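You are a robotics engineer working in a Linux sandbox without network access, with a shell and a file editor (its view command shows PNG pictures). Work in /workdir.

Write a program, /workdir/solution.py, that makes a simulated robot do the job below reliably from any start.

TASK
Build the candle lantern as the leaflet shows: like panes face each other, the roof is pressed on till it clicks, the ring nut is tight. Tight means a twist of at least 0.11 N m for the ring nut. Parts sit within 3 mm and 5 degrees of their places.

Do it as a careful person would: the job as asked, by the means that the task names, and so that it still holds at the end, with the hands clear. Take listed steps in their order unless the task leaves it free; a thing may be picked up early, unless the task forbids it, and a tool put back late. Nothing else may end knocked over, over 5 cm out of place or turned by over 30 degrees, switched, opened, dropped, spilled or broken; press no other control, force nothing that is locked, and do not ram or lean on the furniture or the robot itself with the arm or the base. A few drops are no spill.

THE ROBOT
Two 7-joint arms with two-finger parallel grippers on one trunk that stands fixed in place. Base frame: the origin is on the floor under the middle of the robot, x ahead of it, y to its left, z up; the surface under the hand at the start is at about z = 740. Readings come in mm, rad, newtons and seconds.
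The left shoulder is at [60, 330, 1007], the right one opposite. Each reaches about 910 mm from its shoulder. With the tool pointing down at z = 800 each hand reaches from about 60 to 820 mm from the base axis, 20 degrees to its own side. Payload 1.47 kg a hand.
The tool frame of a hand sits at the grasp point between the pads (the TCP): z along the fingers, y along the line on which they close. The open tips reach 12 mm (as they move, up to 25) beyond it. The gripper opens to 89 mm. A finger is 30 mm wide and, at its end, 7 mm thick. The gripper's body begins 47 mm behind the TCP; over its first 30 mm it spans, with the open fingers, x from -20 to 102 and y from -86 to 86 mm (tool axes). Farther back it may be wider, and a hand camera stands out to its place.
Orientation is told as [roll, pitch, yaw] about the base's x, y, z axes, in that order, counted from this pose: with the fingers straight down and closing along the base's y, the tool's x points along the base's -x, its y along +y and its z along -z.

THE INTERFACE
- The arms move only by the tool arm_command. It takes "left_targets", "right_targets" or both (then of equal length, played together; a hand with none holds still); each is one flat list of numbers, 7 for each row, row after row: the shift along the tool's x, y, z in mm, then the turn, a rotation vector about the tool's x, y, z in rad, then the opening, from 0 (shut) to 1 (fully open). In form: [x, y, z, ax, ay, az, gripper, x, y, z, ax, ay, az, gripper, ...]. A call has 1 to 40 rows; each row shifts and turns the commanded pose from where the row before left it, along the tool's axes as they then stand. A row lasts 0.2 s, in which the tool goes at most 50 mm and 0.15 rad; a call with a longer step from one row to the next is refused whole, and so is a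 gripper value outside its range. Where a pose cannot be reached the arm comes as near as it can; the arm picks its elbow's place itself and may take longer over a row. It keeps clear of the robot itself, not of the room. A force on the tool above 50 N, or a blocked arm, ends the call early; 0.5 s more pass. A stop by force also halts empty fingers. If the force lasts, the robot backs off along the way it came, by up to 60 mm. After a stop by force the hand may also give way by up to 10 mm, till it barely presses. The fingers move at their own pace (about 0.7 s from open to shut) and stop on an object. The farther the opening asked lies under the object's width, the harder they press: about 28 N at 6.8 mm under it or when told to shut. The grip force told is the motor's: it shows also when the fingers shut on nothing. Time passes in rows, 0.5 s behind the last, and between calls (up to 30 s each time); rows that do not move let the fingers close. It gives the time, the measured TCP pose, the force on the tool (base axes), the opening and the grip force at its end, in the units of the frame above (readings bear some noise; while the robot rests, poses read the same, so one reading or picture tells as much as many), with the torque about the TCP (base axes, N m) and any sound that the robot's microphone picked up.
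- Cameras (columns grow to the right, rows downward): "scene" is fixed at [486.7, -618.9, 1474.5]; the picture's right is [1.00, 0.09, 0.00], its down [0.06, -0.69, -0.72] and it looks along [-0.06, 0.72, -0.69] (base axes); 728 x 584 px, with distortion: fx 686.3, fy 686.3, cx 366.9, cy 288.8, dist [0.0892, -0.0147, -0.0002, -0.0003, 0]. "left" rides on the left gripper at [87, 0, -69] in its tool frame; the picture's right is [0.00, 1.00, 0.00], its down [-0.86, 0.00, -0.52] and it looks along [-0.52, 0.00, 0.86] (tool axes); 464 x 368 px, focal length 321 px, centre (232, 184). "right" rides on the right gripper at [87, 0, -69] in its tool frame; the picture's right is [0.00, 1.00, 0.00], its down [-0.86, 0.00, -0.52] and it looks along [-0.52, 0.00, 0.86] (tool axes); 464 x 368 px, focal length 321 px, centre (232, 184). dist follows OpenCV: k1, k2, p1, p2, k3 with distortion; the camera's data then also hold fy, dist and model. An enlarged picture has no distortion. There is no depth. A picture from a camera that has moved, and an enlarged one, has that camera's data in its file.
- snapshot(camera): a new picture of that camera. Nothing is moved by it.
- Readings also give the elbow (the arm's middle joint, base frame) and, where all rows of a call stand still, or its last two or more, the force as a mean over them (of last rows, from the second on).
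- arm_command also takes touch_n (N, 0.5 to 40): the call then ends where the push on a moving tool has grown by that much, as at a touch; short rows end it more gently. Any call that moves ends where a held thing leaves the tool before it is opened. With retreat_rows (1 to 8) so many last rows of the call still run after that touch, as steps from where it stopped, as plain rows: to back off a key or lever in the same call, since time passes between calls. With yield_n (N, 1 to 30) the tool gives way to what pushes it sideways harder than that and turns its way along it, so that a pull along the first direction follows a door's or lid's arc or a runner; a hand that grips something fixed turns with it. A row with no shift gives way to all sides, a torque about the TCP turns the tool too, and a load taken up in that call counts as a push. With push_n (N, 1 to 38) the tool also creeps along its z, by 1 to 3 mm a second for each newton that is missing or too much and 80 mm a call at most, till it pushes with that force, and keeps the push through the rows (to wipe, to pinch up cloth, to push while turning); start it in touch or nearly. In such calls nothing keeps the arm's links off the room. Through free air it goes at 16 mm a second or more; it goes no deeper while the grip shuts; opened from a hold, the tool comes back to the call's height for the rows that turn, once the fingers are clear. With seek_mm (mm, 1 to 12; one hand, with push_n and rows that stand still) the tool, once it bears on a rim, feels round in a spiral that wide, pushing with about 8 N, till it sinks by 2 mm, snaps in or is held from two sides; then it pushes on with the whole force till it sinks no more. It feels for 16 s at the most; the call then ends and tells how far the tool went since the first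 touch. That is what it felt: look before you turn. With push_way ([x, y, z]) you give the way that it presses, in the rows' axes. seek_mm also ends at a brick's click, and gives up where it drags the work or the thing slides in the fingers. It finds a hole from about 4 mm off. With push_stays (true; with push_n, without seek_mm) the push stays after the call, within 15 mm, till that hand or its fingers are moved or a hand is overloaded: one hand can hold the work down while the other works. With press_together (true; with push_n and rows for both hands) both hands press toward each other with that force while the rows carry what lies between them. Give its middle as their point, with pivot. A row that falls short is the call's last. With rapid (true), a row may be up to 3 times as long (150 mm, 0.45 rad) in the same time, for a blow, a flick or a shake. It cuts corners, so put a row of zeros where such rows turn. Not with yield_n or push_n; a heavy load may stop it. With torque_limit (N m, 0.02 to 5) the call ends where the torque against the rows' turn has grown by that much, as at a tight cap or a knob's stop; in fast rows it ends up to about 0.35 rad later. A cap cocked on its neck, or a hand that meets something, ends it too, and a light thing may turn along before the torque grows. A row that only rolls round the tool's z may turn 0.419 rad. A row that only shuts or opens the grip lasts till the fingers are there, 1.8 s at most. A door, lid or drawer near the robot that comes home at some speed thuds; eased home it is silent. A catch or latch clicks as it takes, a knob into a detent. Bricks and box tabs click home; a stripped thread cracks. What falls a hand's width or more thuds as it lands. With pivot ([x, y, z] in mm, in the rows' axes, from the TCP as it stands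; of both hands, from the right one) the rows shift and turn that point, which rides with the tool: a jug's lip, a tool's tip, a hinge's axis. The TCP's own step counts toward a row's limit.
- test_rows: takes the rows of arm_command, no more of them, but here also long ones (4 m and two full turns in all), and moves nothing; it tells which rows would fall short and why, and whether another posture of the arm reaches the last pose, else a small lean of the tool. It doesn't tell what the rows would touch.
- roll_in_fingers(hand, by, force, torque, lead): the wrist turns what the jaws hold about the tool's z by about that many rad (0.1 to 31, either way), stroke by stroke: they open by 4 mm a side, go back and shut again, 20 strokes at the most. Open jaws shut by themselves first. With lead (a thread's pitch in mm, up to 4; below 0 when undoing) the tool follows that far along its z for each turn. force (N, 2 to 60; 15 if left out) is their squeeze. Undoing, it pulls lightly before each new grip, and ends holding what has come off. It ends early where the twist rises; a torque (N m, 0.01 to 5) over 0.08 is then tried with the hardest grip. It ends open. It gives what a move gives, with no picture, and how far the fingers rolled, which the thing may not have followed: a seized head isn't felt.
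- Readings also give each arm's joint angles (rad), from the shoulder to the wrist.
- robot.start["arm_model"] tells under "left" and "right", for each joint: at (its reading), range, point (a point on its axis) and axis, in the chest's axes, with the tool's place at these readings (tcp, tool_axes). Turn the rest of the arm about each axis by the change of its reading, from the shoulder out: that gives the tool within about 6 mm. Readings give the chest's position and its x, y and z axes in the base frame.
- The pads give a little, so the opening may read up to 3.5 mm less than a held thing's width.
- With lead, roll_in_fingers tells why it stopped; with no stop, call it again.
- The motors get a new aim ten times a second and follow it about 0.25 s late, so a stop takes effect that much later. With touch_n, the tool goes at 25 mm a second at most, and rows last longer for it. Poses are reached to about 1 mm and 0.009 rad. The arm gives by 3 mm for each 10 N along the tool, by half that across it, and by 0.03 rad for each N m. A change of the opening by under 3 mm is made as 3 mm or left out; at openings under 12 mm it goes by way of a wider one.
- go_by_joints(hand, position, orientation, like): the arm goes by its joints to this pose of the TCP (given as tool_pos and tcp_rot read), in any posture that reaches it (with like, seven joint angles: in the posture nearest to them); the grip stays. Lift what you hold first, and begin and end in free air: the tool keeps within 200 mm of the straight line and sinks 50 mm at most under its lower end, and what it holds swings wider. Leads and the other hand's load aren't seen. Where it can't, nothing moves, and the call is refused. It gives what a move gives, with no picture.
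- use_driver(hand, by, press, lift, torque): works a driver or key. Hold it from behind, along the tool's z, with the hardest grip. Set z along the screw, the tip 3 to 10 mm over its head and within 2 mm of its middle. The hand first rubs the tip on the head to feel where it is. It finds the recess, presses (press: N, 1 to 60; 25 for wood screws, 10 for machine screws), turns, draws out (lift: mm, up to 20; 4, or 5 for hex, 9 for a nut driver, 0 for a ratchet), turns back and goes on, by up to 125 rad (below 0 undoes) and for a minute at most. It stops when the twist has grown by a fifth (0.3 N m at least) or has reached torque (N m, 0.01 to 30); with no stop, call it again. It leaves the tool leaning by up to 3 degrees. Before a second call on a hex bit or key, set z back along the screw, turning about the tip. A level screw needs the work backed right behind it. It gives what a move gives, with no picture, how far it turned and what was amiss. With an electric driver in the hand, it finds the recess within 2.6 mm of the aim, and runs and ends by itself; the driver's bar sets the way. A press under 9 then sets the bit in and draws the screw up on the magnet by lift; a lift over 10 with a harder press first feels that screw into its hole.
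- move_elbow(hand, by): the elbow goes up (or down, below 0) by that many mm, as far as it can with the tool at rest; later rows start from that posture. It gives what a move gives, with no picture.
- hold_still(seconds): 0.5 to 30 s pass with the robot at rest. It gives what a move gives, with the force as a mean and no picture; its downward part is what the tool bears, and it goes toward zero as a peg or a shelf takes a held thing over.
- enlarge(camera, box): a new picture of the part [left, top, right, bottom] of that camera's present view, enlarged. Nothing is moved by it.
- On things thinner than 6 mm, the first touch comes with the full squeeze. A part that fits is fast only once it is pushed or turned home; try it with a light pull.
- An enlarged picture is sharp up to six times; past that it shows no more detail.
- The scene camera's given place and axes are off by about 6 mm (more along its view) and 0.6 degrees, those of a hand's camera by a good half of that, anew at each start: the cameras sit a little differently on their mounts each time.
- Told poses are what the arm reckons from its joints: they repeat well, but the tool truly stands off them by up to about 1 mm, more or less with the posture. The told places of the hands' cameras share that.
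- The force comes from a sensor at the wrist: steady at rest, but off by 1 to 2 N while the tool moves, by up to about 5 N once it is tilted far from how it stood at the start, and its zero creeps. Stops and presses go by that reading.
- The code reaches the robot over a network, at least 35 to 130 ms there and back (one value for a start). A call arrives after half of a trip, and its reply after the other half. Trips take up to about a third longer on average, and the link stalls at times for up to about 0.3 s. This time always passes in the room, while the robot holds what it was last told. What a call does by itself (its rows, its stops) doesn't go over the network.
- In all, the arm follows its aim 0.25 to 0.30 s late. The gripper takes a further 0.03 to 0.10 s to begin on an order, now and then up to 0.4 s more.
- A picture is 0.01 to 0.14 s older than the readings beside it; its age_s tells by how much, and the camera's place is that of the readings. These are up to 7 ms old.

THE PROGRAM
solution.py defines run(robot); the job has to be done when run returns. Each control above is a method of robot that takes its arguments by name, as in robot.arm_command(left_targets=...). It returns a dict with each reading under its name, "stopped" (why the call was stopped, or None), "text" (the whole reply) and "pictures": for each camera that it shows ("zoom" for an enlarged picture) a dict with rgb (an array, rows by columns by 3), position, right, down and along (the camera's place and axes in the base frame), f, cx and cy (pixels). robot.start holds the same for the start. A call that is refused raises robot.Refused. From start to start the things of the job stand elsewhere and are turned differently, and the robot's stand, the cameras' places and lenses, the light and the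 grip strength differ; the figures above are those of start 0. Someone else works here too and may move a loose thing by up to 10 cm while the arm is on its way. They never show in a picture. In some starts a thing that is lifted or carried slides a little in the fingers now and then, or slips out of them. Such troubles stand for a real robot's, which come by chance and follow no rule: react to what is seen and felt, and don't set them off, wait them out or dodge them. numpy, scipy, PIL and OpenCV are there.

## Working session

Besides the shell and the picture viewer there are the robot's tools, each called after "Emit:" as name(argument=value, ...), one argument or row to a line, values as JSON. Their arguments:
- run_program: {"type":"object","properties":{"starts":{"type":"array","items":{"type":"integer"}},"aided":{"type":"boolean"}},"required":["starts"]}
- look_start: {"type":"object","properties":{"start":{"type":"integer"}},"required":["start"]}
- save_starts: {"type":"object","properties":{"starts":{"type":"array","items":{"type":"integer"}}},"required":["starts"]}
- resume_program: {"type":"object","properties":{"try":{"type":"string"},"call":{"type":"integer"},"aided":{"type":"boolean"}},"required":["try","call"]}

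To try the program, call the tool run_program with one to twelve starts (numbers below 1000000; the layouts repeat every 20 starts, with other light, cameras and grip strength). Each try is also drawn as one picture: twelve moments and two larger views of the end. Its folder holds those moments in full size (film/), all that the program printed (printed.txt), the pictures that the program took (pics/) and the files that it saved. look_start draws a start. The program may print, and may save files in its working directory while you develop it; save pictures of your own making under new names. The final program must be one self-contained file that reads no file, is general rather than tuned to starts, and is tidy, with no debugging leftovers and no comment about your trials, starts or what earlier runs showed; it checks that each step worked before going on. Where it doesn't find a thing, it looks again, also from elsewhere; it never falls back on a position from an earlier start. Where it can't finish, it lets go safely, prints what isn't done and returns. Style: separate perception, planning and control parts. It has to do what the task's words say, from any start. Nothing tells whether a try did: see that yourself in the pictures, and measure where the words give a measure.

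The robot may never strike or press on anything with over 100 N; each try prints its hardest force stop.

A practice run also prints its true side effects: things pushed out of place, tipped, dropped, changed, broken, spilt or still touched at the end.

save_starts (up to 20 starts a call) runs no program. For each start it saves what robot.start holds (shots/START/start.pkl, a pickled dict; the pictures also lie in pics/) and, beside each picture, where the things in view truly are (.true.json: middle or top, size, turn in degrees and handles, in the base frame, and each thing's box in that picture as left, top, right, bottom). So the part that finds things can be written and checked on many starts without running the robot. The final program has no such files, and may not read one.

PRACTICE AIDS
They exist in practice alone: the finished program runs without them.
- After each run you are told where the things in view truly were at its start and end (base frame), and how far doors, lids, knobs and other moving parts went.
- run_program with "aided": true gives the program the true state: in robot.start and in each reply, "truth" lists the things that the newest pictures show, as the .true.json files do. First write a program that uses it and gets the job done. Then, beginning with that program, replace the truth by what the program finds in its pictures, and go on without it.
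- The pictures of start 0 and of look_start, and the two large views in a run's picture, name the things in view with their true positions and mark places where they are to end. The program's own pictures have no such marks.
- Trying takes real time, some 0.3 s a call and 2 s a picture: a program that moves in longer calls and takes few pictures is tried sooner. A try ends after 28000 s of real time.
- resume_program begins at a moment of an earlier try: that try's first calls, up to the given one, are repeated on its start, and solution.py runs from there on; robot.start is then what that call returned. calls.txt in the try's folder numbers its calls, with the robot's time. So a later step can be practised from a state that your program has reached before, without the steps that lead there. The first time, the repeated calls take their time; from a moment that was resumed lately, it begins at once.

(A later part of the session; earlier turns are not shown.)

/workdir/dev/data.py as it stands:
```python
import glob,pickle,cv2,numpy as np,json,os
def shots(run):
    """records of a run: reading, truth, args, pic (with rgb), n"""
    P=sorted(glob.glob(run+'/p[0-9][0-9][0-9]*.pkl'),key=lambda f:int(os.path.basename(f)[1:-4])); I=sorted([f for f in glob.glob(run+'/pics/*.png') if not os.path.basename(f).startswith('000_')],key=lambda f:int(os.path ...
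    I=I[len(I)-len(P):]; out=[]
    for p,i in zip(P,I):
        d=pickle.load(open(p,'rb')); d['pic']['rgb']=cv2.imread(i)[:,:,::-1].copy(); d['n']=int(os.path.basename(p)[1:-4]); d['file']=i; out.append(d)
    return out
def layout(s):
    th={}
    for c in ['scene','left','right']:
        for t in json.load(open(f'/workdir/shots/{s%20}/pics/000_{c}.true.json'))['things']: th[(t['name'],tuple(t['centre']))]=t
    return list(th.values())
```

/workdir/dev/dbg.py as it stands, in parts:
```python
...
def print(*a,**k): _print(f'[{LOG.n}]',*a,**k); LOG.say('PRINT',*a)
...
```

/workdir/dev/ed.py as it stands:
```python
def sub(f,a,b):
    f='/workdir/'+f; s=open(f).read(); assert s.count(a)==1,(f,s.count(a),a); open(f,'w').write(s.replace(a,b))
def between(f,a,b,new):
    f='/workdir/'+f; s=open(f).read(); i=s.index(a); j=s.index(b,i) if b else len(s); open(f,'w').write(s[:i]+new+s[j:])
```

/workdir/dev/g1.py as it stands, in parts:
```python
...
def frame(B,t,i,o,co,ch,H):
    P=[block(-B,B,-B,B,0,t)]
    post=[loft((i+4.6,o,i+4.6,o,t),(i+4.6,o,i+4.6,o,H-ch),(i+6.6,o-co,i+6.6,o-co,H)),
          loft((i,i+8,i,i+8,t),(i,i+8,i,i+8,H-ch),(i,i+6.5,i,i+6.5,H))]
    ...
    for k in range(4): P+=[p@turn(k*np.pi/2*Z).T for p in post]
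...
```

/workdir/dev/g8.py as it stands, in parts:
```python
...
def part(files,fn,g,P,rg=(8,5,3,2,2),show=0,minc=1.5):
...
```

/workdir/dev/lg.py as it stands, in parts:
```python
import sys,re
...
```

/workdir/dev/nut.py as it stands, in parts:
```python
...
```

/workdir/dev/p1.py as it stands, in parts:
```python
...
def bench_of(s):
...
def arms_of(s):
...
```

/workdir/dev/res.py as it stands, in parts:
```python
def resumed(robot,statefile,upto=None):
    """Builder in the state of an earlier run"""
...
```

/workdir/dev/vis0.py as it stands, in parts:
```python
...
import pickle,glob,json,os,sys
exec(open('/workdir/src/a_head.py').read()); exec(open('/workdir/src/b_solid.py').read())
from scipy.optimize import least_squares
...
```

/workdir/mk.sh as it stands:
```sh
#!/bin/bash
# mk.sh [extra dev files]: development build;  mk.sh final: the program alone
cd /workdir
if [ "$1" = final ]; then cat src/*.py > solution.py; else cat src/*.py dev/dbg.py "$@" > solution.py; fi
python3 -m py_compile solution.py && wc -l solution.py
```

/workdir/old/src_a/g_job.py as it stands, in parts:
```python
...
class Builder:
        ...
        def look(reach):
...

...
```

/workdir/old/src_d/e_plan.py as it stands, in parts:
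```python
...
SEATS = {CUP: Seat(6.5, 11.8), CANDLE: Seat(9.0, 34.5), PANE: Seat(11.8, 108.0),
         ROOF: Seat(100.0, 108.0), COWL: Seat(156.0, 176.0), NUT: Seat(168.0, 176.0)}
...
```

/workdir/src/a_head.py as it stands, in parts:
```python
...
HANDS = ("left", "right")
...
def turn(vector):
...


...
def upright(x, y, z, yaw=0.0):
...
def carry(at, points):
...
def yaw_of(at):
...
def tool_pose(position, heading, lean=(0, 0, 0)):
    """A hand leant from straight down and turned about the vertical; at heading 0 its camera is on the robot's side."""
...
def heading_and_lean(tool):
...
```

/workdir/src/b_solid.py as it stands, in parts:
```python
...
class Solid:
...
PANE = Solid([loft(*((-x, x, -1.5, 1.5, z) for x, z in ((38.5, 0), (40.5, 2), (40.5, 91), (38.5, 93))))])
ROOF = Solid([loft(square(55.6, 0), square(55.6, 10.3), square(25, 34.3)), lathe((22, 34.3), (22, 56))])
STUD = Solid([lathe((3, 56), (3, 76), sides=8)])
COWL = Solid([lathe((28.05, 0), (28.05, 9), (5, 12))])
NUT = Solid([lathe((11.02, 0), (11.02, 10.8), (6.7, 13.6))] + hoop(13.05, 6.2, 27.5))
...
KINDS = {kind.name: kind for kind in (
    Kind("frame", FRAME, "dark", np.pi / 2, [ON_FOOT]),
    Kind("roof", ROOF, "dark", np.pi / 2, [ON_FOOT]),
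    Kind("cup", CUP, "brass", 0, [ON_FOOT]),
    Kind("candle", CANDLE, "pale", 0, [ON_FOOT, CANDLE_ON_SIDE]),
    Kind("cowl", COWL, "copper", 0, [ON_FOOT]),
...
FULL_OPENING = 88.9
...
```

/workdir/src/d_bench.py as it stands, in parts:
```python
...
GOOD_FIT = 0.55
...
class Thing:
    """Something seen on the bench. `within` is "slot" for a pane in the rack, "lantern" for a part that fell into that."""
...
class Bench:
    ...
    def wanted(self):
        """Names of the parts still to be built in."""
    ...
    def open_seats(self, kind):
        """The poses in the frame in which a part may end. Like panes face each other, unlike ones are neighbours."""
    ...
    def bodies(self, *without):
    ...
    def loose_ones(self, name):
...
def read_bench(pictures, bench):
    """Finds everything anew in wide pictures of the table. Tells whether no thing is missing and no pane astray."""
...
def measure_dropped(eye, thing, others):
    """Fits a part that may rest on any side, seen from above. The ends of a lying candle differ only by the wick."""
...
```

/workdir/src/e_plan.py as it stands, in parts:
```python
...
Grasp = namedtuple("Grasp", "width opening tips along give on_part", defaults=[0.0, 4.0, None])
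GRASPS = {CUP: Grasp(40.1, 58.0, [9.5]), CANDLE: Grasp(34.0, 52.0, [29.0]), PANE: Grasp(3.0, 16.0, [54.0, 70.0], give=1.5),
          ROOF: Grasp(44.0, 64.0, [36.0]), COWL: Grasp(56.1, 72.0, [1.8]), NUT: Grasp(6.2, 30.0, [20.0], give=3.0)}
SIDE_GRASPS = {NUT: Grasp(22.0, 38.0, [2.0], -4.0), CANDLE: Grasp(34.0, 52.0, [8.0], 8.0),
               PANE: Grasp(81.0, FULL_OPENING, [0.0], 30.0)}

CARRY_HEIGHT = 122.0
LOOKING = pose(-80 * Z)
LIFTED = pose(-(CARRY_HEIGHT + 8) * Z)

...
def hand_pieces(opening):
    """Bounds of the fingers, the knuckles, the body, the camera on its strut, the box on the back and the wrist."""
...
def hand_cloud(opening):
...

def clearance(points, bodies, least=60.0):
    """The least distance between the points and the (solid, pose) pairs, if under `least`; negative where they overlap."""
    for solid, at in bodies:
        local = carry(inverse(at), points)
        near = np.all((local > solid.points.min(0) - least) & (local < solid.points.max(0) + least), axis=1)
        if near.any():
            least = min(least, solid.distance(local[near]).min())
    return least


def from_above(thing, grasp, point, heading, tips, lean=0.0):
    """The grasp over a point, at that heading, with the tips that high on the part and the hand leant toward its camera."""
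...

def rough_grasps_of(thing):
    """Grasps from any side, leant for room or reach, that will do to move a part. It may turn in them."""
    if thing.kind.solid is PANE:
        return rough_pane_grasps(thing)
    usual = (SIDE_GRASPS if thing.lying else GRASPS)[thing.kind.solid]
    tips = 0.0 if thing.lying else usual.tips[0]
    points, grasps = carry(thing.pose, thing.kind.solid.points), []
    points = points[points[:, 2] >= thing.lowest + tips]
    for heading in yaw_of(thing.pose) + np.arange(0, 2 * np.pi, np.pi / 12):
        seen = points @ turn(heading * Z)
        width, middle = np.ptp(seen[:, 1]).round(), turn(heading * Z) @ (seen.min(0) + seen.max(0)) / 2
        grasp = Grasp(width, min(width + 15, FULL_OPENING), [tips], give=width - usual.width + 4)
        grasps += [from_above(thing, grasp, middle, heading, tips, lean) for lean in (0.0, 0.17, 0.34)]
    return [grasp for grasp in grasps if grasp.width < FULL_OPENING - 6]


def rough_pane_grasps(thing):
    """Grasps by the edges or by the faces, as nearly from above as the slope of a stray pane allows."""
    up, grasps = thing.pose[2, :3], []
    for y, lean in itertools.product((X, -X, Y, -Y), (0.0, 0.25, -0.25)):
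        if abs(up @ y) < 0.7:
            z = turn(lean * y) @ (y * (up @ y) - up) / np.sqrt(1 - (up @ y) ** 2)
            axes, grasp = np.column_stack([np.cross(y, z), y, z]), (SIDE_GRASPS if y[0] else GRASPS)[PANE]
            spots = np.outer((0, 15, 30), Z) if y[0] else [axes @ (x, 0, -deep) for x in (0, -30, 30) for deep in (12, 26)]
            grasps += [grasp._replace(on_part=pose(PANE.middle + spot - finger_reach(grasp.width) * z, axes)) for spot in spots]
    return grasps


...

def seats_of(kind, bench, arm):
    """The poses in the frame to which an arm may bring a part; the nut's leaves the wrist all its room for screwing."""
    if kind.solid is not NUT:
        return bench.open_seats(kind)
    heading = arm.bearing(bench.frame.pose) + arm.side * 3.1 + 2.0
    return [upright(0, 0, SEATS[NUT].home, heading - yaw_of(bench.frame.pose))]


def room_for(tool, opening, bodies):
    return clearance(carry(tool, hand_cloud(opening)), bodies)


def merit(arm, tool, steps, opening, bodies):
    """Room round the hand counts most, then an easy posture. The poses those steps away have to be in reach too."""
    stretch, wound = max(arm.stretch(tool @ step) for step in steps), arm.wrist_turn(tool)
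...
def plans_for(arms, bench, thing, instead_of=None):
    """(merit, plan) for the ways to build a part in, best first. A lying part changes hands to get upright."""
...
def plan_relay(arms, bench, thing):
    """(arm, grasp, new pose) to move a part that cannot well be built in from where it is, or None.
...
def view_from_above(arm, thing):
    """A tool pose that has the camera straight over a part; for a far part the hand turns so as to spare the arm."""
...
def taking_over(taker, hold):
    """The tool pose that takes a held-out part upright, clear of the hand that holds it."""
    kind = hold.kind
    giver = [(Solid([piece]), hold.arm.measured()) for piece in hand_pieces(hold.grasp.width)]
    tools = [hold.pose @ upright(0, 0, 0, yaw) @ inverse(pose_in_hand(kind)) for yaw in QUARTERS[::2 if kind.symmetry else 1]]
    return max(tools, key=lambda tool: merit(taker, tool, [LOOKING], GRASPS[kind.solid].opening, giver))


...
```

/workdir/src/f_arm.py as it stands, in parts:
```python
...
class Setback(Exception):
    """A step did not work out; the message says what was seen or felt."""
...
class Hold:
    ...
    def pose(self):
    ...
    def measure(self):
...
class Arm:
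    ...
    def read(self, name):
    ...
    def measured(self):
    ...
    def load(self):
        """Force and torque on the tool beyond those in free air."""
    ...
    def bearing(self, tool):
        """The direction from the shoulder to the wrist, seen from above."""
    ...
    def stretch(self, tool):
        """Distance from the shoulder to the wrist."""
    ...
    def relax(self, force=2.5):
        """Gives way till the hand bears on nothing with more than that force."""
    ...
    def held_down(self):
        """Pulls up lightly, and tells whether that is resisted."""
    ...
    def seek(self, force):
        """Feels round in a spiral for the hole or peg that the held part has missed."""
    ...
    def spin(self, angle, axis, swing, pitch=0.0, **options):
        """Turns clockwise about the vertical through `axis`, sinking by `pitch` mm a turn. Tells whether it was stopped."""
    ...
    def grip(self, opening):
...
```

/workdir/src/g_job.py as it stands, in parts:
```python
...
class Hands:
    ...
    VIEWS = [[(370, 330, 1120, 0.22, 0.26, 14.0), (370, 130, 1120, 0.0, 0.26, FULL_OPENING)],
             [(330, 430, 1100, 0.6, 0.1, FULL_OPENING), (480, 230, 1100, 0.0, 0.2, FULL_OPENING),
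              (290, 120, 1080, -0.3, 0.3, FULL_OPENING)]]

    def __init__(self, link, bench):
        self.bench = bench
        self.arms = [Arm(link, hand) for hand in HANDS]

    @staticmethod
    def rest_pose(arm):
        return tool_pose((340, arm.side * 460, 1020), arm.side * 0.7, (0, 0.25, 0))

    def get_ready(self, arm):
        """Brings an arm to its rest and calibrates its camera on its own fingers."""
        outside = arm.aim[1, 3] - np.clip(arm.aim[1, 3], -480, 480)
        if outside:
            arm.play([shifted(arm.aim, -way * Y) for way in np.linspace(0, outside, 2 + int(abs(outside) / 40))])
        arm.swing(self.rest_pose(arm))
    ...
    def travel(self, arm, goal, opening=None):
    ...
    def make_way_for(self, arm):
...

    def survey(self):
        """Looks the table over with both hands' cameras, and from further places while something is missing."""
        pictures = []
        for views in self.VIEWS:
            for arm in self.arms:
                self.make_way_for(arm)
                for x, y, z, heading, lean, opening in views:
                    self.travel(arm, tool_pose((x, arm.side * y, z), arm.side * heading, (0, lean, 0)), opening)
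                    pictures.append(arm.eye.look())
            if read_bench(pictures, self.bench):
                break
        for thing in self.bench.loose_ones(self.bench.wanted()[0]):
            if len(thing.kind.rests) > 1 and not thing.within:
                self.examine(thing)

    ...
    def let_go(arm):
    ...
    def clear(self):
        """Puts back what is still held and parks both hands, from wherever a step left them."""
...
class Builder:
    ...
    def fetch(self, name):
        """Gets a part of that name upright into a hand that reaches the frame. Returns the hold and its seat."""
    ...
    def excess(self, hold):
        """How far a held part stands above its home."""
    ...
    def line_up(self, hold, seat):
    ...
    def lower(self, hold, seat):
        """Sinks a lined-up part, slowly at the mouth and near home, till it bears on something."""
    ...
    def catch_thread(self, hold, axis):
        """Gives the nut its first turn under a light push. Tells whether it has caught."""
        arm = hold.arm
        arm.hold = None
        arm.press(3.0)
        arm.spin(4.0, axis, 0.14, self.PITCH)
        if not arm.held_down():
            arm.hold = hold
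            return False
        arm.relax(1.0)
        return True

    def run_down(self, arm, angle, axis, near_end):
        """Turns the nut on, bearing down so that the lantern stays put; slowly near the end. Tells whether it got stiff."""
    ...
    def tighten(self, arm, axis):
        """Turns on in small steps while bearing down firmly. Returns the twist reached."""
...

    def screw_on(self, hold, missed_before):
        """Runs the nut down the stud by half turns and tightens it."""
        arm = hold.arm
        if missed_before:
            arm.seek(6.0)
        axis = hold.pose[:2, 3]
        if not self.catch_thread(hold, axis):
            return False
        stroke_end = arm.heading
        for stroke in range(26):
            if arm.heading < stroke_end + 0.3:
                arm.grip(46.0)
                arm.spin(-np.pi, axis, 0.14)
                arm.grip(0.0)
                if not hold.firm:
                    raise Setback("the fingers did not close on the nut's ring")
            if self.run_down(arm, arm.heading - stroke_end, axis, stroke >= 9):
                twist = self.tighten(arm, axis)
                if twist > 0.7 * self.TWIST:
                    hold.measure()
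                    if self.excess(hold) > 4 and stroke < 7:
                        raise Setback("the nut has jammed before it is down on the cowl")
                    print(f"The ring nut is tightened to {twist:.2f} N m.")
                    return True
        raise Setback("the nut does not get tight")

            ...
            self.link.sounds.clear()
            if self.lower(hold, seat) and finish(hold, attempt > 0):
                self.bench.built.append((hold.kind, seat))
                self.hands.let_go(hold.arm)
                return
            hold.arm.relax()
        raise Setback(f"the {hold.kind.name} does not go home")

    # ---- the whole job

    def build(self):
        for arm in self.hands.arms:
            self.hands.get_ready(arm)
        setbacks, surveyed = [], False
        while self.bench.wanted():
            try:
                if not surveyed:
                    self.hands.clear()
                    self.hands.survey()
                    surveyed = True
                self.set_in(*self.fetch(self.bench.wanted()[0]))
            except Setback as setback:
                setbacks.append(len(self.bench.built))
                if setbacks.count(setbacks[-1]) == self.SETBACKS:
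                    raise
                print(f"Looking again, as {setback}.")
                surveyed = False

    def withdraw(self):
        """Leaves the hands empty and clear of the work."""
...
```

View /workdir/view/a.png

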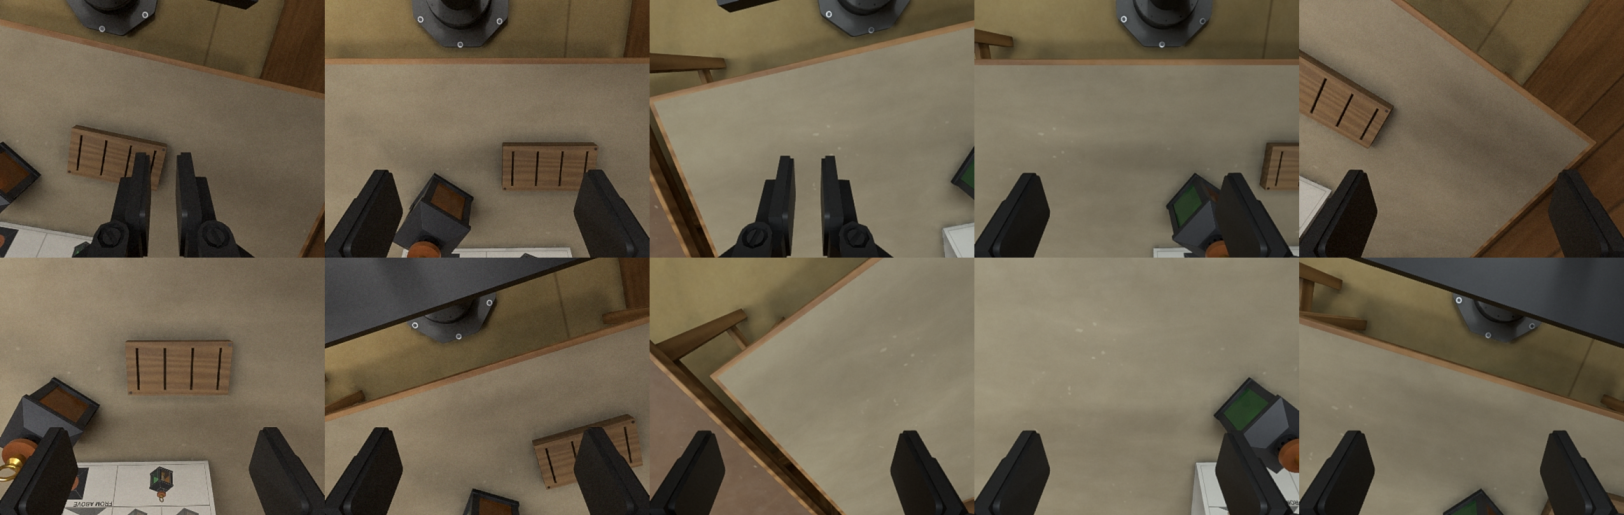

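```bash
cd /workdir && cat dev/p1.py; cat dev/p2.py
```

```text
# offline: plans for all layouts from the true places
import json,pickle,time,types
exec(''.join(open(f'/workdir/src/{f}.py').read() for f in ('a_head','b_solid','c_vision','d_bench','e_plan','f_arm','g_job')))
exec(open('/workdir/dev/data.py').read())
def bench_of(s):
    b=Bench(); L=layout(s); seen=set()
    extra={}
    for t in L:
        n=t['name']; c=np.array(t['centre']); y=np.radians(t['yaw']); k=next((k for k in KINDS if k.split()[0] in n),None)
        if 'leaflet' in n: b.leaflet=(Solid([loft((-215,215,0,193,0),(-215,215,131,137,266))]),upright(*(c[:2]-68*np.array([np.cos(y+np.pi/2),np.sin(y+np.pi/2)])),TABLE,y))
        elif k=='frame': b.frame=Thing(KINDS[k],upright(c[0],c[1],TABLE,y))
        elif k=='nut': b.loose.append(Thing(KINDS[k],upright(c[0],c[1],TABLE,y)@pose(-carry(NUT_ON_SIDE,NUT.middle)*(1,1,0))@NUT_ON_SIDE))
        elif k: b.loose.append(Thing(KINDS[k],upright(c[0],c[1],TABLE+(6 if 'pane' in k else 0),y)))
    P=[t.middle for t in b.loose if t.kind.solid is PANE]; m=np.mean(P,0); b.rack=Thing(KINDS['rack'],upright(m[0],m[1],TABLE))
    b.table=np.vstack([carry(t.pose,t.kind.solid.points)[:,:2] for t in b.loose+[b.frame,b.rack]])
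    return b
def arms_of(s):
    r=types.SimpleNamespace(start=pickle.load(open(f'/workdir/shots/{s}/start.pkl','rb'))); l=Link(r); return [Arm(l,h) for h in HANDS]
if __name__=='__main__':
  for k in ('cup','candle','orange pane','roof'):
    kind=KINDS[k]; b=Bench(); seat=seats_of(kind,b,None)[0]; tool=seat@inverse(pose_in_hand(kind)); pts=carry(tool,hand_cloud(GRASPS[kind.solid].width+15))
    others=[(Solid([p]),np.eye(4)) for p in FRAME.pieces]+([(CUP,pose(6.5*Z))] if k!='cup' else [])+([(CANDLE,pose(9*Z))] if k not in('cup','candle') else [])+([(PANE,upright(x,y,11.8,a)) for x,y,a in((46,0,np.pi/2),(-46,0,np.pi/2),(0,-46,0))] if 'pane' in k else [])
    print(k,'room in frame',round(clearance(pts,others),1))
  for s in range(20):
    b=bench_of(s); arms=arms_of(s); out=[]
    for name in ORDER:
        th=b.loose_ones(name)
        if not th: out.append('?'); b.built.append((KINDS[name],np.eye(4))); continue
        P=sorted((e for t in th for e in plans_for(arms,b,t)),key=lambda e:-e[0])
        if not P: out.append('RELAY' if plan_relay(arms,b,th[0]) else 'NONE'); b.loose.remove(th[0]); b.built.append((KINDS[name],seats_of(KINDS[name],b,arms[0])[0])); continue
        p=P[0][1]; g=p.thing.pose@p.grasp.on_part; pl=b.frame.pose@p.seat@inverse(pose_in_hand(p.thing.kind))
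        out.append(f"{p.picker.hand[0]}{p.picker.wrist_turn(g):.0f}>{p.builder.wrist_turn(pl):.0f}:{p.room:.0f}/{room_for(pl,GRASPS[p.thing.kind.solid].opening,b.surroundings(p.thing)):.0f}"+('^' if 'pane' in name and g[2,3]>835 else ''))
        if p.room<5 and 'pane' not in name:
            a,gr,at=plan_relay(arms,b,p.thing); out.append(f"[{a.hand} w{gr.width} lean {(p.thing.pose@gr.on_part)[2,0]:.2f} room {room_for(p.thing.pose@gr.on_part,gr.opening,b.bodies(p.thing)):.0f} to {at[:2,3].round()}]")
        b.loose.remove(p.thing); b.built.append((p.thing.kind,p.seat))
    print(s,*out)
# offline: each part moved by up to 10 cm; is there a plan or a relay?
exec(open('/workdir/dev/p1.py').read().split("if __name__")[0])
import sys
rng=np.random.default_rng(1); from collections import Counter; C=Counter()
for s in range(20):
    b=bench_of(s); arms=arms_of(s)
    for name in ORDER:
        th=b.loose_ones(name)
        if not th: b.built.append((KINDS[name],np.eye(4))); continue
        t=th[0]; home=t.pose.copy()
        if t.kind.solid is not PANE:
          for k in range(14):
            a=rng.uniform(0,6.28); t.pose=shifted(turned(home,carry(home,t.kind.solid.middle),rng.uniform(-.5,.5)),rng.uniform(50,100)*np.array([np.cos(a),np.sin(a),0]))
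            if clearance(carry(t.pose,t.kind.solid.points),b.bodies(t))<8: continue
            P=plans_for(arms,b,t)
            if P and P[0][1].room>=5: C[name,'direct']+=1; continue
            r=plan_relay(arms,b,t)
            if r is None: C[name,'NONE']+=1; print(s,name,t.middle.round(),'none',bool(P)); continue
            a,gr,at=r; room=room_for(t.pose@gr.on_part,gr.opening,b.bodies(t)); room2=room_for(at@gr.on_part,gr.opening,b.bodies(t)); on=plans_for(arms,b,Thing(t.kind,at),instead_of=t)[0][1].room
            ok=min(room,room2)>1 and on>=5; C[name,'relay' if ok else 'TIGHT']+=1
            if not ok: print(s,name,t.middle.round(),f'direct {P[0][1].room if P else -1:.0f} pick {room:.0f} put {room2:.0f} onward {on:.0f}')
        t.pose=home; P=sorted((e for t in th for e in plans_for(arms,b,t)),key=lambda e:-e[0])
        b.loose.remove(P[0][1].thing if P else t); b.built.append((t.kind,P[0][1].seat if P else seats_of(t.kind,b,arms[0])[0]))
print(sorted(C.items()))
```

```bash
cd /workdir && cat > /tmp/ed3.py <<'EOF'
exec(open('/workdir/dev/ed.py').read())
sub('src/e_plan.py','''def clearance(points, bodies, least=60.0):''','''@cache
def hand_solids(opening):
    return [Solid([piece]) for piece in hand_pieces(opening)]


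def clearance(points, bodies, least=60.0):''')
sub('src/e_plan.py','''def room_for(tool, opening, bodies):
    return clearance(carry(tool, hand_cloud(opening)), bodies)
''','''def room_for(tool, opening, bodies):
    """The room round a hand. A pane is too thin to show how deep the hand is in it, so its rim is tested against the hand."""
    room = clearance(carry(tool, hand_cloud(opening)), bodies)
    rims = [carry(at, PANE_RIM) for solid, at in bodies if solid is PANE and room < 8]
    return clearance(np.vstack(rims), [(solid, tool) for solid in hand_solids(opening)], room) if rims else room
''')
sub('src/e_plan.py','''    giver = [(Solid([piece]), hold.arm.measured()) for piece in hand_pieces(hold.grasp.width)]''','''    giver = [(solid, hold.arm.measured()) for solid in hand_solids(hold.grasp.width)]''')
sub('src/b_solid.py','''ROOF = Solid([loft''','''PANE_RIM = np.array([(x, 0, z) for x in np.linspace(-40.5, 40.5, 15) for z in np.linspace(0, 93, 17)
                     if abs(x) > 40 or z in (0, 93)])
ROOF = Solid([loft''')
between('src/e_plan.py','''def rough_grasps_of(thing):''','''def rough_pane_grasps''','''def rough_grasps_of(thing):
    """Grasps from any side, leant or shallow for room or reach, that will do to move a part. It may turn in them."""
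    if thing.kind.solid is PANE:
        return rough_pane_grasps(thing)
    usual = (SIDE_GRASPS if thing.lying else GRASPS)[thing.kind.solid]
    heights = [0.0] if thing.lying else [usual.tips[0], np.ptp(thing.kind.solid.points[:, 2]) - 9]
    points, grasps = carry(thing.pose, thing.kind.solid.points), []
    points = points[points[:, 2] >= thing.lowest + heights[0]]
    for heading in yaw_of(thing.pose) + np.arange(0, 2 * np.pi, np.pi / 12):
        seen = points @ turn(heading * Z)
        width, middle = np.ptp(seen[:, 1]).round(), turn(heading * Z) @ (seen.min(0) + seen.max(0)) / 2
        grasp = Grasp(width, min(width + 15, FULL_OPENING), heights, give=width - usual.width + 4)
        grasps += [from_above(thing, grasp, middle, heading, tips, lean) for tips in heights for lean in (0.0, 0.17, 0.34)]
    return [grasp for grasp in grasps if grasp.width < FULL_OPENING - 6]


''')
EOF
python3 /tmp/ed3.py && cat > /tmp/q1.py <<'EOF'
exec(open('/workdir/dev/p1.py').read().split("if __name__")[0])
b=bench_of(12); arms=arms_of(12); t=b.loose_ones('cup')[0]; t.pose=upright(661.5,243,740)
P=plans_for(arms,b,t); print([(round(w),p.picker.hand,round(p.room),round(heading_and_lean(t.pose@p.grasp.on_part)[0],2)) for w,p in P[:4]])
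t0=time.time(); a,g,at=plan_relay(arms,b,t); tool=t.pose@g.on_part; print(a.hand,heading_and_lean(tool),tool[:3,3],room_for(tool,g.opening,b.bodies(t)),at[:3,3],time.time()-t0)
EOF
python3 /tmp/q1.py; time python3 dev/p2.py
```

```text
[(10, 'left', 0, np.float64(2.62)), (-6, 'left', -2, np.float64(2.36)), (-18, 'left', -4, np.float64(1.31)), (-38, 'left', 0, np.float64(2.62))]
left (np.float64(2.617993877991494), array([0., 0., 0.])) [661.5        243.         782.84877434] 3.8612730313730026 [400. 120. 740.] 4.140484809875488
[(('candle', 'direct'), 203), (('candle', 'relay'), 1), (('cowl', 'direct'), 197), (('cowl', 'relay'), 24), (('cup', 'direct'), 188), (('cup', 'relay'), 6), (('nut', 'direct'), 215), (('nut', 'relay'), 41), (('roof', 'direct'), 205), (('roof', 'relay'), 14)]
real	5m3.601s
user	5m3.068s
sys	0m0.106s
```

```bash
cd /workdir && cat > /tmp/ed4.py <<'EOF'
exec(open('/workdir/dev/ed.py').read())
between('src/g_job.py','''    def screw_on(self, hold, missed_before):''','''    # ---- the whole job''','''    def screw_down(self, hold, axis, quick_strokes):
        """Runs the nut down the stud by half turns and tightens it.

        The stud's axis lies midway between where a half turn began and where the hand came to rest after it.
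        """
        arm = hold.arm
        arm.hold, stroke_end = None, screwing_heading(arm, self.bench) - FIRST_TURN / 2
        for stroke in range(26):
            if arm.heading < stroke_end + 0.3:
                axis = (axis + arm.aim[:2, 3]) / 2
                arm.grip(46.0)
                arm.spin(-np.pi, (axis + arm.aim[:2, 3]) / 2, 0.14)
                arm.grip(0.0)
                if not hold.firm:
                    raise Setback("the fingers did not close on the nut's ring")
            if self.run_down(arm, arm.heading - stroke_end, axis, stroke >= quick_strokes):
                twist = self.tighten(arm, axis)
                if twist > 0.7 * self.TWIST:
                    hold.measure()
                    if self.excess(hold) > 4 and stroke < 7:
                        raise Setback("the nut has jammed before it is down on the cowl")
                    print(f"The ring nut is tightened to {twist:.2f} N m.")
                    return True
        raise Setback("the nut does not get tight")

    def screw_on(self, hold, missed_before):
        if missed_before:
            hold.arm.seek(6.0)
        axis = hold.pose[:2, 3]
        return self.catch_thread(hold, axis) and self.screw_down(hold, axis, quick_strokes=9)

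    def set_in(self, hold, seat):
        """Brings a held part home; where it is blocked, lifts it, looks again and tries anew."""
        if hold.kind.solid is NUT and abs(self.excess(hold)) < 10 and hold.arm.held_down():
            return self.screw_down(hold, hold.pose[:2, 3], quick_strokes=0)
        finish = {ROOF: self.click_home, NUT: self.screw_on}.get(hold.kind.solid, self.settle)
        for attempt in range(self.TRIES):
            self.line_up(hold, seat)
            self.link.sounds.clear()
            if self.lower(hold, seat) and finish(hold, attempt > 0):
                return True
            hold.arm.relax()
        return False

    def build_in(self, name):
        hold, seat = self.fetch(name)
        if not self.set_in(hold, seat):
            raise Setback(f"the {name} does not go home")
        self.bench.built.append((hold.kind, seat))
        self.hands.let_go(hold.arm)

''')
sub('src/g_job.py','''self.set_in(*self.fetch(self.bench.wanted()[0]))''','''self.build_in(self.bench.wanted()[0])''')
sub('src/g_job.py','''arm.spin(4.0, axis, 0.14, self.PITCH)''','''arm.spin(FIRST_TURN, axis, 0.14, self.PITCH)''')
between('src/e_plan.py','''def seats_of(kind, bench, arm):''','''def room_for''','''def screwing_heading(arm, bench):
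    """The hand's heading over the lantern with the wrist midway between its stops."""
    return arm.bearing(bench.frame.pose) + arm.side * 3.1


def seats_of(kind, bench, arm):
    """The poses in the frame to which an arm may bring a part; the nut's leaves the wrist room for its first turn."""
    if kind.solid is not NUT:
        return bench.open_seats(kind)
    return [upright(0, 0, SEATS[NUT].home, screwing_heading(arm, bench) + FIRST_TURN / 2 - yaw_of(bench.frame.pose))]


''')
sub('src/e_plan.py','''CARRY_HEIGHT = 122.0
''','''CARRY_HEIGHT = 122.0
FIRST_TURN = 4.0
''')
between('src/g_job.py','''    def survey(self):''','''    @staticmethod
    def close_on''','''    def eye_above(self, thing):
        arm = min(self.arms, key=lambda arm: arm.stretch(thing.pose))
        self.make_way_for(arm)
        self.travel(arm, view_from_above(arm, thing), FULL_OPENING)
        return arm.eye

    def survey(self):
        """Looks the table over with both hands' cameras; while something is missing, also the lantern's top and farther."""
        pictures, due = [], KINDS[self.bench.wanted()[0]]
        for views in self.VIEWS:
            if pictures and due.solid in (ROOF, COWL, NUT):
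                pictures.append(self.eye_above(Thing(due, self.bench.frame.pose @ self.bench.open_seats(due)[0])).look())
            for arm in self.arms:
                self.make_way_for(arm)
                for x, y, z, heading, lean, opening in views:
                    self.travel(arm, tool_pose((x, arm.side * y, z), arm.side * heading, (0, lean, 0)), opening)
                    pictures.append(arm.eye.look())
            if read_bench(pictures, self.bench):
                break
        for thing in self.bench.loose_ones(due.name):
            if len(due.rests) > 1 and not thing.within:
                self.examine(thing)

    def examine(self, thing):
        """Looks closely at how a part rests, as it may have been dropped."""
        fit = measure_dropped(self.eye_above(thing), thing, self.bench.bodies(thing))
        if fit.quality > GOOD_FIT:
            thing.pose = fit.pose

''')
EOF
python3 /tmp/ed4.py && ./mk.sh && ls dev/e3*.py | tail -3 && cat dev/e36.py | head -40; grep -n "STEP catch_thread\|STEP lower nut\|===== nut" -B1 runs/045_start1002/log.txt | cut -c1-80 | head -12
```

```text
2063 solution.py
dev/e34.py
dev/e35.py
dev/e36.py
# panes are let go beside their slot or on the way, and then recovered
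_fetch=Builder.fetch
def _run(robot):
    b=Builder(robot); H=b.hands; B=b.bench; st={}
    def fetch(name):
        if 'rng' not in st:
            st['rng']=np.random.default_rng(int(abs(B.frame.pose[0,3]*1000))); B.built+=[(KINDS[n],upright(0,0,SEATS[KINDS[n].solid].home)) for n in ORDER[:2]]; name='orange pane'
        rng=st['rng']
        if name=='roof': raise SystemExit
        if name not in st: st[name]=len(B.built)+int(rng.random()<.5)
        hold,seat=_fetch(b,name); arm=hold.arm
        if st[name]!=len(B.built): return hold,seat
        st[name]=-1; near=rng.random()<.5
        if near: arm.move(shifted(arm.aim,48*Z),step=20.); arm.move(shifted(arm.aim,[rng.uniform(-3,3),rng.choice([-1,1])*rng.uniform(3,8),0]))
        else:
            goal=b.tool_at(hold,seat,hover_height(hold.kind)); up,across,down=route(arm,goal,16.,B.bodies()); arm.move(up,step=30.)
            P=arm.arc(across); H.travel(arm,shifted(p:=P[rng.integers(2,20)],(up[2,3]-p[2,3])*Z)); arm.move(shifted(arm.aim,-20*Z))
        arm.hold=None; arm.grip(12.); arm.grip(12.); arm.move(shifted(arm.aim,90*Z))
        raise Setback('test drop')
    b.fetch=fetch
    try: b.build()
    except Setback as e: print('STOP',e)
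    except SystemExit: pass
    H.clear(); print('panes in:',len(B.built)-2)
_survey=Hands.survey
def _s(h):
    _survey(h)
    # the cup and the candle still stand on the table
    if len(h.bench.built)>=2: h.bench.loose+=_s.extra
    else: _s.extra=[t for t in h.bench.loose if t.kind.name in ORDER[:2]]
Hands.survey=_s
_wrap(Hands,'take',None,lambda h,a,t,g:LOG.say(f'TAKE {t.kind.name} {t.within} tilt {np.degrees(tilt_of(t.pose)):.0f} w{g.width:.0f} lean {180-np.degrees(tilt_of(t.pose@g.on_part)):.0f}'))
314-232 349.4 arm_command  Lx2 [617.9, 29.0, 920.4] [-0.001, 0.006, 1.183] F[0.5
315:      # ===== nut cpu 8
--
351-259 401.4 arm_command {'touch_n': 4.0} Lx19 [616.5, 28.8, 959.9] [0.0, 0.007
352:      # STEP lower nut True excess 6.5 xy [ 0.7 -0.5] load [ 0.   -0.3   1.1
--
364-271 419.7 arm_command  Lx2 [615.8, 28.8, 959.7] [-0.003, 0.007, 0.609] F[2.6
365:      # STEP catch_thread nut True excess 6.3 xy  load [ 1.7  -1.4  -0.2  -0
--
680-      # SURVEY [621.  18. 794.] True True []
681:      # ===== nut cpu 14
--
```

```bash
cd /workdir && grep -l "state" dev/*.py | tr '\n' ' '; ls dev/res* 2>/dev/null; cat dev/resume.py 2>/dev/null; ls runs/045_start1002/state* runs/045_start1008/state* runs/045_start1009/state* | xargs -n1 basename | tr '\n' ' '
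```

```text
dev/dbg.py dev/e21.py dev/e35.py dev/fr.py dev/h1.py dev/h2.py dev/h4.py dev/res.py dev/s1.py dev/st.py dev/t3.py dev/res.py
state0027.pk state0056.pk state0078.pk state0101.pk state0121.pk state0140.pk state0159.pk state0179.pk state0212.pk state0232.pk state0579.pk state0611.pk state0643.pk state0675.pk state0707.pk state0027.pk state0048.pk state0070.pk state0089.pk state0108.pk state0128.pk state0147.pk state0177.pk state0197.pk state0380.pk state0430.pk state0480.pk state0530.pk state0580.pk state0027.pk state0048.pk state0072.pk state0091.pk state0110.pk state0129.pk state0152.pk state0180.pk state0199.pk state0463.pk state0512.pk state0544.pk state0576.pk state0608.pk 
```

```bash
cd /workdir && cat dev/res.py; cat dev/st.py; cat dev/e21.py | head -30
```

```text
def resumed(robot,statefile,upto=None):
    """Builder in the state of an earlier run"""
    st=_pk.load(open(statefile,'rb'))
    robot.start['pictures']={h:dict(a['lens']) for h,a in zip(HANDS,st['arms'])}
    robot.start.setdefault('arm_model',{h:{'point':[[60,330*s,0]]} for h,s in zip(HANDS,(1,-1))})
    robot.start.setdefault('chest position',[0,0,1007])
    b=Builder(robot); B=b.bench
    if st['frame'] is not None: B.frame=Thing(KINDS['frame'],st['frame'])
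    if st['rack'] is not None: B.rack=Thing(KINDS['rack'],st['rack'])
    if st['leaflet']: B.leaflet=(Solid(st['leaflet'][0]),st['leaflet'][1])
    B.loose=[Thing(KINDS[n],p) for n,p in st['loose']]; B.built=[(KINDS[n],p) for n,p in st['built']]; B.table=st['table']
    for a,s in zip(b.hands.arms,st['arms']):
        a.eye.mount,a.eye.tint=s['mount'],s['tint']; a.opening=a.width
        a.heading=a.bearing(a.aim)+a.side*a.wrist_turn(a.aim)
    return b
STATE='/workdir/runs/038_start1011/state0205.pk'
exec(open('/workdir/dev/res.py').read())
def _run(robot):
    b=resumed(robot,'/workdir/runs/023_start19/state0197.pk'); L,R=b.hands.arms; F=b.bench.frame.pose
    out=-F[:3,1] if F[1,1]>0 else F[:3,1]
    if abs(out[1])<.7: out=-F[:3,0] if F[1,0]>0 else F[:3,0]
    away=np.arctan2(-out[1],-out[0])
    for name,h,ds in (('back',away,(26,34,42,48,54,60)),('side',away-np.pi/2,(50,58,66,72))):
        for d in ds:
            p=F[:3,3]+out*(55.6+d); top=tool_pose((p[0],p[1],850),h)
            if d==ds[0]: b.hands.travel(R,top,38.)
            else: R.move(top)
            hit=R.feel(shifted(top,-84*Z),3.0,5.0)
            print(name,d,hit,'behind',round(850.3-R.measured()[2,3],1),R.load().round(2))
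            R.move(top)
```

```bash
cd /workdir && cat > dev/e37.py <<'EOF'
# the nut stage from a saved state; one setback while screwing
import glob
exec(open('/workdir/dev/res.py').read())
def state_for(robot,pattern):
    def gap(f):
        st=_pk.load(open(f,'rb')); return sum(np.linalg.norm(a['aim'][:3,3]-robot.start[h+'_tool_pos']) for h,a in zip(HANDS,st['arms']))
    return min(glob.glob(pattern),key=gap)
def _run(robot):
    f=state_for(robot,'/workdir/runs/045*/state*.pk'); print(f); b=resumed(robot,f); n=[0]; rd=b.run_down
    b.hands.get_ready=lambda arm:None
    sv=b.hands.survey; cl=b.hands.clear; first=[True]
    def survey():
        if first[0]: first[0]=False
        else: sv()
    b.hands.survey=survey; b.hands.clear=lambda:None if first[0] else cl()
    def run_down(*a):
        n[0]+=1
        if n[0]==BREAK: raise Setback('test')
        return rd(*a)
    b.run_down=run_down
    try: b.build()
    except Setback as e: print('STOP',e)
    b.withdraw(); print(b.bench.wanted())
BREAK=8
EOF
./mk.sh dev/e37.py
```

```text
2087 solution.py
```

Emit:
resume_program(
  try="045_start1008",
  call=197,
  aided=true,
)

```text
start 1008: the program ran to its end; ended at 704 s after 199 calls; force stops 0; side effects: none; picture: runs/046_start1008/film.png
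truly, at the start (base frame, mm): lantern frame middle [542.0, 101.0, 794.0], turned -91.0 degrees; votive cup middle [407.0, 362.0, 754.0], turned 127.0 degrees; votive candle middle [415.0, 237.0, 767.0], turned -164.0 degrees; orange glass pane middle [524.0, 388.0, 792.0], turned 0.0 degrees; green glass pane middle [524.0, 284.0, 792.0], turned 0.0 degrees; orange glass pane middle [524.0, 336.0, 792.0], turned 0.0 degrees; green glass pane middle [524.0, 232.0, 792.0], turned 0.0 degrees; copper cowl middle [377.0, 105.0, 746.0], turned -73.0 degrees; lantern roof middle [607.0, -67.0, 778.0], turned 60.0 degrees; ring nut middle [413.0, -41.0, 748.0], turned -61.0 degrees; leaflet middle [807.0, 29.0, 873.0], turned -91.0 degrees
truly, at the end (base frame, mm): lantern frame middle [547.0, 102.0, 794.0], turned -95.0 degrees; orange glass pane middle [501.0, 105.0, 798.0], turned -95.0 degrees; copper cowl middle [547.0, 101.0, 902.0], turned -19.0 degrees; lantern roof middle [547.0, 102.0, 878.0], turned 85.0 degrees; ring nut middle [547.0, 102.0, 930.0], turned -95.0 degrees
[0] /workdir/runs/045_start1008/state0197.pk
[105] Looking again, as test.
[193] The ring nut is tightened to 0.23 N m.
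[199] []
```

Emit:
resume_program(
  try="045_start1002",
  call=232,
  aided=true,
)

```text
start 1002: the program ran to its end; ended at 1002 s after 352 calls; force stops 5, the hardest at 91 N; side effects: none; picture: runs/047_start1002/film.png
truly, at the start (base frame, mm): lantern frame middle [617.0, 29.0, 794.0], turned -112.0 degrees; votive cup middle [522.0, 407.0, 754.0], turned 24.0 degrees; votive candle middle [332.0, 17.0, 767.0], turned -139.0 degrees; orange glass pane middle [524.0, 338.0, 792.0], turned 0.0 degrees; green glass pane middle [524.0, 234.0, 792.0], turned 0.0 degrees; orange glass pane middle [524.0, 286.0, 792.0], turned 0.0 degrees; green glass pane middle [524.0, 182.0, 792.0], turned 0.0 degrees; copper cowl middle [495.0, 66.0, 746.0], turned 170.0 degrees; lantern roof middle [483.0, -179.0, 778.0], turned -61.0 degrees; ring nut middle [417.0, 91.0, 748.0], turned 53.0 degrees
truly, at the end (base frame, mm): lantern frame middle [618.0, 31.0, 794.0], turned -136.0 degrees; orange glass pane middle [586.0, 63.0, 798.0], turned -136.0 degrees; green glass pane middle [650.0, 63.0, 798.0], turned 134.0 degrees; green glass pane middle [585.0, -1.0, 798.0], turned -46.0 degrees; copper cowl middle [618.0, 31.0, 902.0], turned -131.0 degrees; lantern roof middle [618.0, 31.0, 878.0], turned -46.0 degrees; ring nut middle [618.0, 31.0, 932.0], turned 169.0 degrees
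[0] /workdir/runs/045_start1002/state0232.pk
[104] Looking again, as test.
[148] Looking again, as the left hand was stopped on its way (stopped in row 4 (left hand): the force on the tool passed its limit at 84 N (the readings are from after the stop); the commanded pose is now the measured one).
[197] Looking again, as the left hand was stopped on its way (stopped in row 4 (left hand): the force on the tool passed its limit at 91 N (the readings are from after the stop); the commanded pose is now the measured one).
[245] Looking again, as the left hand was stopped on its way (stopped in row 4 (left hand): the force on the tool passed its limit at 74 N (the readings are from after the stop); the commanded pose is now the measured one).
[294] Looking again, as the left hand was stopped on its way (stopped in row 4 (left hand): the force on the tool passed its limit at 67 N (the readings are from after the stop); the commanded pose is now the measured one).
[343] STOP the left hand was stopped on its way (stopped in row 4 (left hand): the force on the tool passed its limit at 50 N (the readings are from after the stop); the commanded pose is now the measured one)
[352] ['nut']
```

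```bash
cd /workdir && python3 dev/nut.py 046; python3 dev/nut.py 047; python3 dev/lg.py 047_start1002 122 150 | cut -c1-190; python3 dev/lg.py 046_start1008 122 160 x | cut -c1-190
```

```text
046_start1008 0/3 0/2 0/3 0/4 0/2 1/5 1/3
047_start1002 0/2 1/4 0/3 1/1 0/1 0/1 0/1
# fit lantern_in_place dark q0.94 n201 d[-0.66 0.72 1.51] r[ 0. -0. -1.17] at[616.64 29.68 740.97] yaw66.8
123 611.8 go_by_joints Rx0 [340.8 -459.3 1020.1] [0.003 0.251 -0.702] F[0.8 0 0.1] T[0 0.13 0.02] w88.3/0.1 q[-0.1 -0.3 0 -2.8]
124 615.1 go_by_joints Lx0 [585.1 82.0 1096.9] [-0.004 0.3 2.105] F[0.6 -0.2 -0.4] T[0.01 0.07 -0.01] w88.8/0.2 q[0.2 0.1 0.2 -0.7]
126 618.3 go_by_joints Lx0 [329.7 430.2 1100.3] [0 0.102 0.6] F[0.8 0.2 -0.2] T[-0.04 0.12 0.01] w88.8/0.1 q[0.3 -0.4 -0.2 -2.6]
128 620.4 go_by_joints Lx0 [480.1 229.1 1100.2] [0 0.198 0.002] F[0.8 -0.2 -0.1] T[0.01 0.13 0.0] w88.8/0.1 q[-0.1 0.4 0 -2.9]
130 622.9 go_by_joints Lx0 [289.7 119.8 1080.1] [0.002 0.297 -0.3] F[1.1 0.2 0.0] T[-0.03 0.15 0.04] w88.8/0 q[1.1 -0.3 0 -2.7]
132 625.4 go_by_joints Lx0 [339.5 460.6 1020.1] [-0.002 0.25 0.701] F[1.0 0 0.0] T[0 0.13 -0.01] w88.8/0.1 q[-0.1 -0.3 0 -2.8]
133 626.8 go_by_joints Rx0 [330.8 -429.6 1099.7] [-0.002 0.101 -0.602] F[0.7 -0.2 -0.1] T[0.02 0.11 0.0] w88.3/0 q[0.2 -0.4 -0.2 -2.6]
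135 629.6 go_by_joints Rx0 [479.7 -230.8 1100.0] [-0.001 0.199 -0.005] F[0.5 -0.1 0.2] T[0.01 0.07 0.01] w88.3/0 q[-0.2 0.4 0 -2.9]
137 632.9 go_by_joints Rx0 [290.4 -120.2 1080.0] [-0.002 0.302 0.298] F[0.6 -0.3 0.0] T[0.03 0.1 0.0] w88.3/0.1 q[1.1 -0.3 0 -2.7]
# fit lantern_in_place dark q0.91 n506 d[-0.32 0.33 1.33] r[ 0. 0. -1.11] at[616.97 29.3 740.78] yaw66.9
# SURVEY [617. 29. 793.] True True [('nut!' 617 29 932)]
# ===== nut cpu 6
# PLAN none
139 638.4 go_by_joints Rx0 [340.1 -460 1020.4] [0.005 0.251 -0.698] F[0.6 -0.1 0.1] T[-0.01 0.09 0.02] w88.3/0 q[-0.1 -0.3 0 -2.8]
140 640.2 go_by_joints Lx0 [602.8 30.1 1036.5] [0.007 -0.167 -0.12] F[1.0 0.1 -0.7] T[-0.01 0.13 0.01] w88.8/0 q[0.2 0.5 -0.3 -2.6]
141 641.7 Lx2 [603.0 30.4 1036.5] [0.003 -0.169 -0.124] F[0.8 -0.1 -0.3] T[0.03 0.12 0.01] w54.7/0 q[0.2 0.5 -0.3 -2.6]
# fit thing brass q0.94 n212 d[-0.12 -0.17 -0.69] r[ 0. 0. 11.52] at[617.36 29.35 909.76] yaw-145.5
# fit thing brass q0.94 n214 d[-0.21 -0.33 -0.69] r[ 0. 0. 11.52] at[617.36 29.35 909.77] yaw-145.5
143 643.2 Lx3 [603.4 28.2 1035.9] [0.002 -0.168 0.078] F[1.0 0.1 -0.2] T[-0.01 0.13 0.02] w33.6/0 q[0.2 0.4 -0.3 -2.4]
144 647.2 {'touch_n': 5.0} Lx17 [616.6 29.4 957.1] [0.002 -0.168 0.078] F[1.0 -0.5 -0.6] T[0.09 0.13 0.03] w33.6/0 q[0.2 0.4 -0.3 -2.4]
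145 648.7 Lx2 [616.3 29.1 957.0] [0.002 -0.168 0.078] F[0.4 -0.7 -0.5] T[0.06 0.12 0.01] w6.0/27.4 q[0.2 0.4 -0.3 -2.4]
146 650.1 Lx2 [617.0 29.7 984.7] [0.002 -0.168 0.08] F[1.5 0.3 -9.7] T[-0.1 0.1 0.0] w6.0/27.4 q[0.2 0.4 -0.3 -2.4]
147 652.8 go_by_joints Lx0 [379.3 59.8 984.4] [-0.002 -0.168 -0.119] F[0.7 0 -11.0] T[0.01 0.09 0.01] w6.0/27.0 q[1.1 -0.3 -0.2 -2.4]
148 654.2 Lx7 [384.8 54.5 950.7] [-0.01 -0.187 -0.116] F[0.3 -0.1 -8.2] T[0.15 0.14 0.03] w6.0/27.7 q[1.0 -0.3 -0.2 -2.4] STOP stopped in row 4 (left hand): the force on the tool passed its 
# PRINT Looking again as the left hand was stopped on its way (stopped in row 4 (left hand): the force on the tool passed its limit at 84 N (the readings are from after the stop)).
149 655.3 Lx2 [384.9 54.6 950.8] [-0.01 -0.187 -0.116] F[0.2 0.1 -8.7] T[0.16 0.14 0.03] w6.0/27.6 q[1.0 -0.3 -0.2 -2.4] {'stops so far': '1 the hardest at 84 N'}
150 656.3 Rx2 [339.9 -460.4 1020.1] [0.005 0.249 -0.696] F[0.7 -0.3 -0.1] T[0.03 0.11 0.02] w88.3/0 q[-0.1 -0.3 0 -2.8] {'stops so far': '1 the hardest at 84 N'}
# fit lantern_in_place dark q0.95 n230 d[1.96 0.06 0.18] r[-0. -0. -0.43] at[544.01 100.46 739.98] yaw-1.5
# SURVEY [542. 100. 794.] True True [('nut!' 543 101 933)]
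# ===== nut cpu 3
# PLAN nut left>left wound 1.2/5.1 room 15/60
# fit thing brass q0.97 n166 d[-0.34 0.29 -0.73] r[-0. -0. -6.75] at[542.93 100.72 910.07] yaw37.2
# fit thing brass q0.98 n165 d[-0.74 -0.24 -0.74] r[-0. -0. -6.77] at[542.93 100.72 910.06] yaw37.2
```

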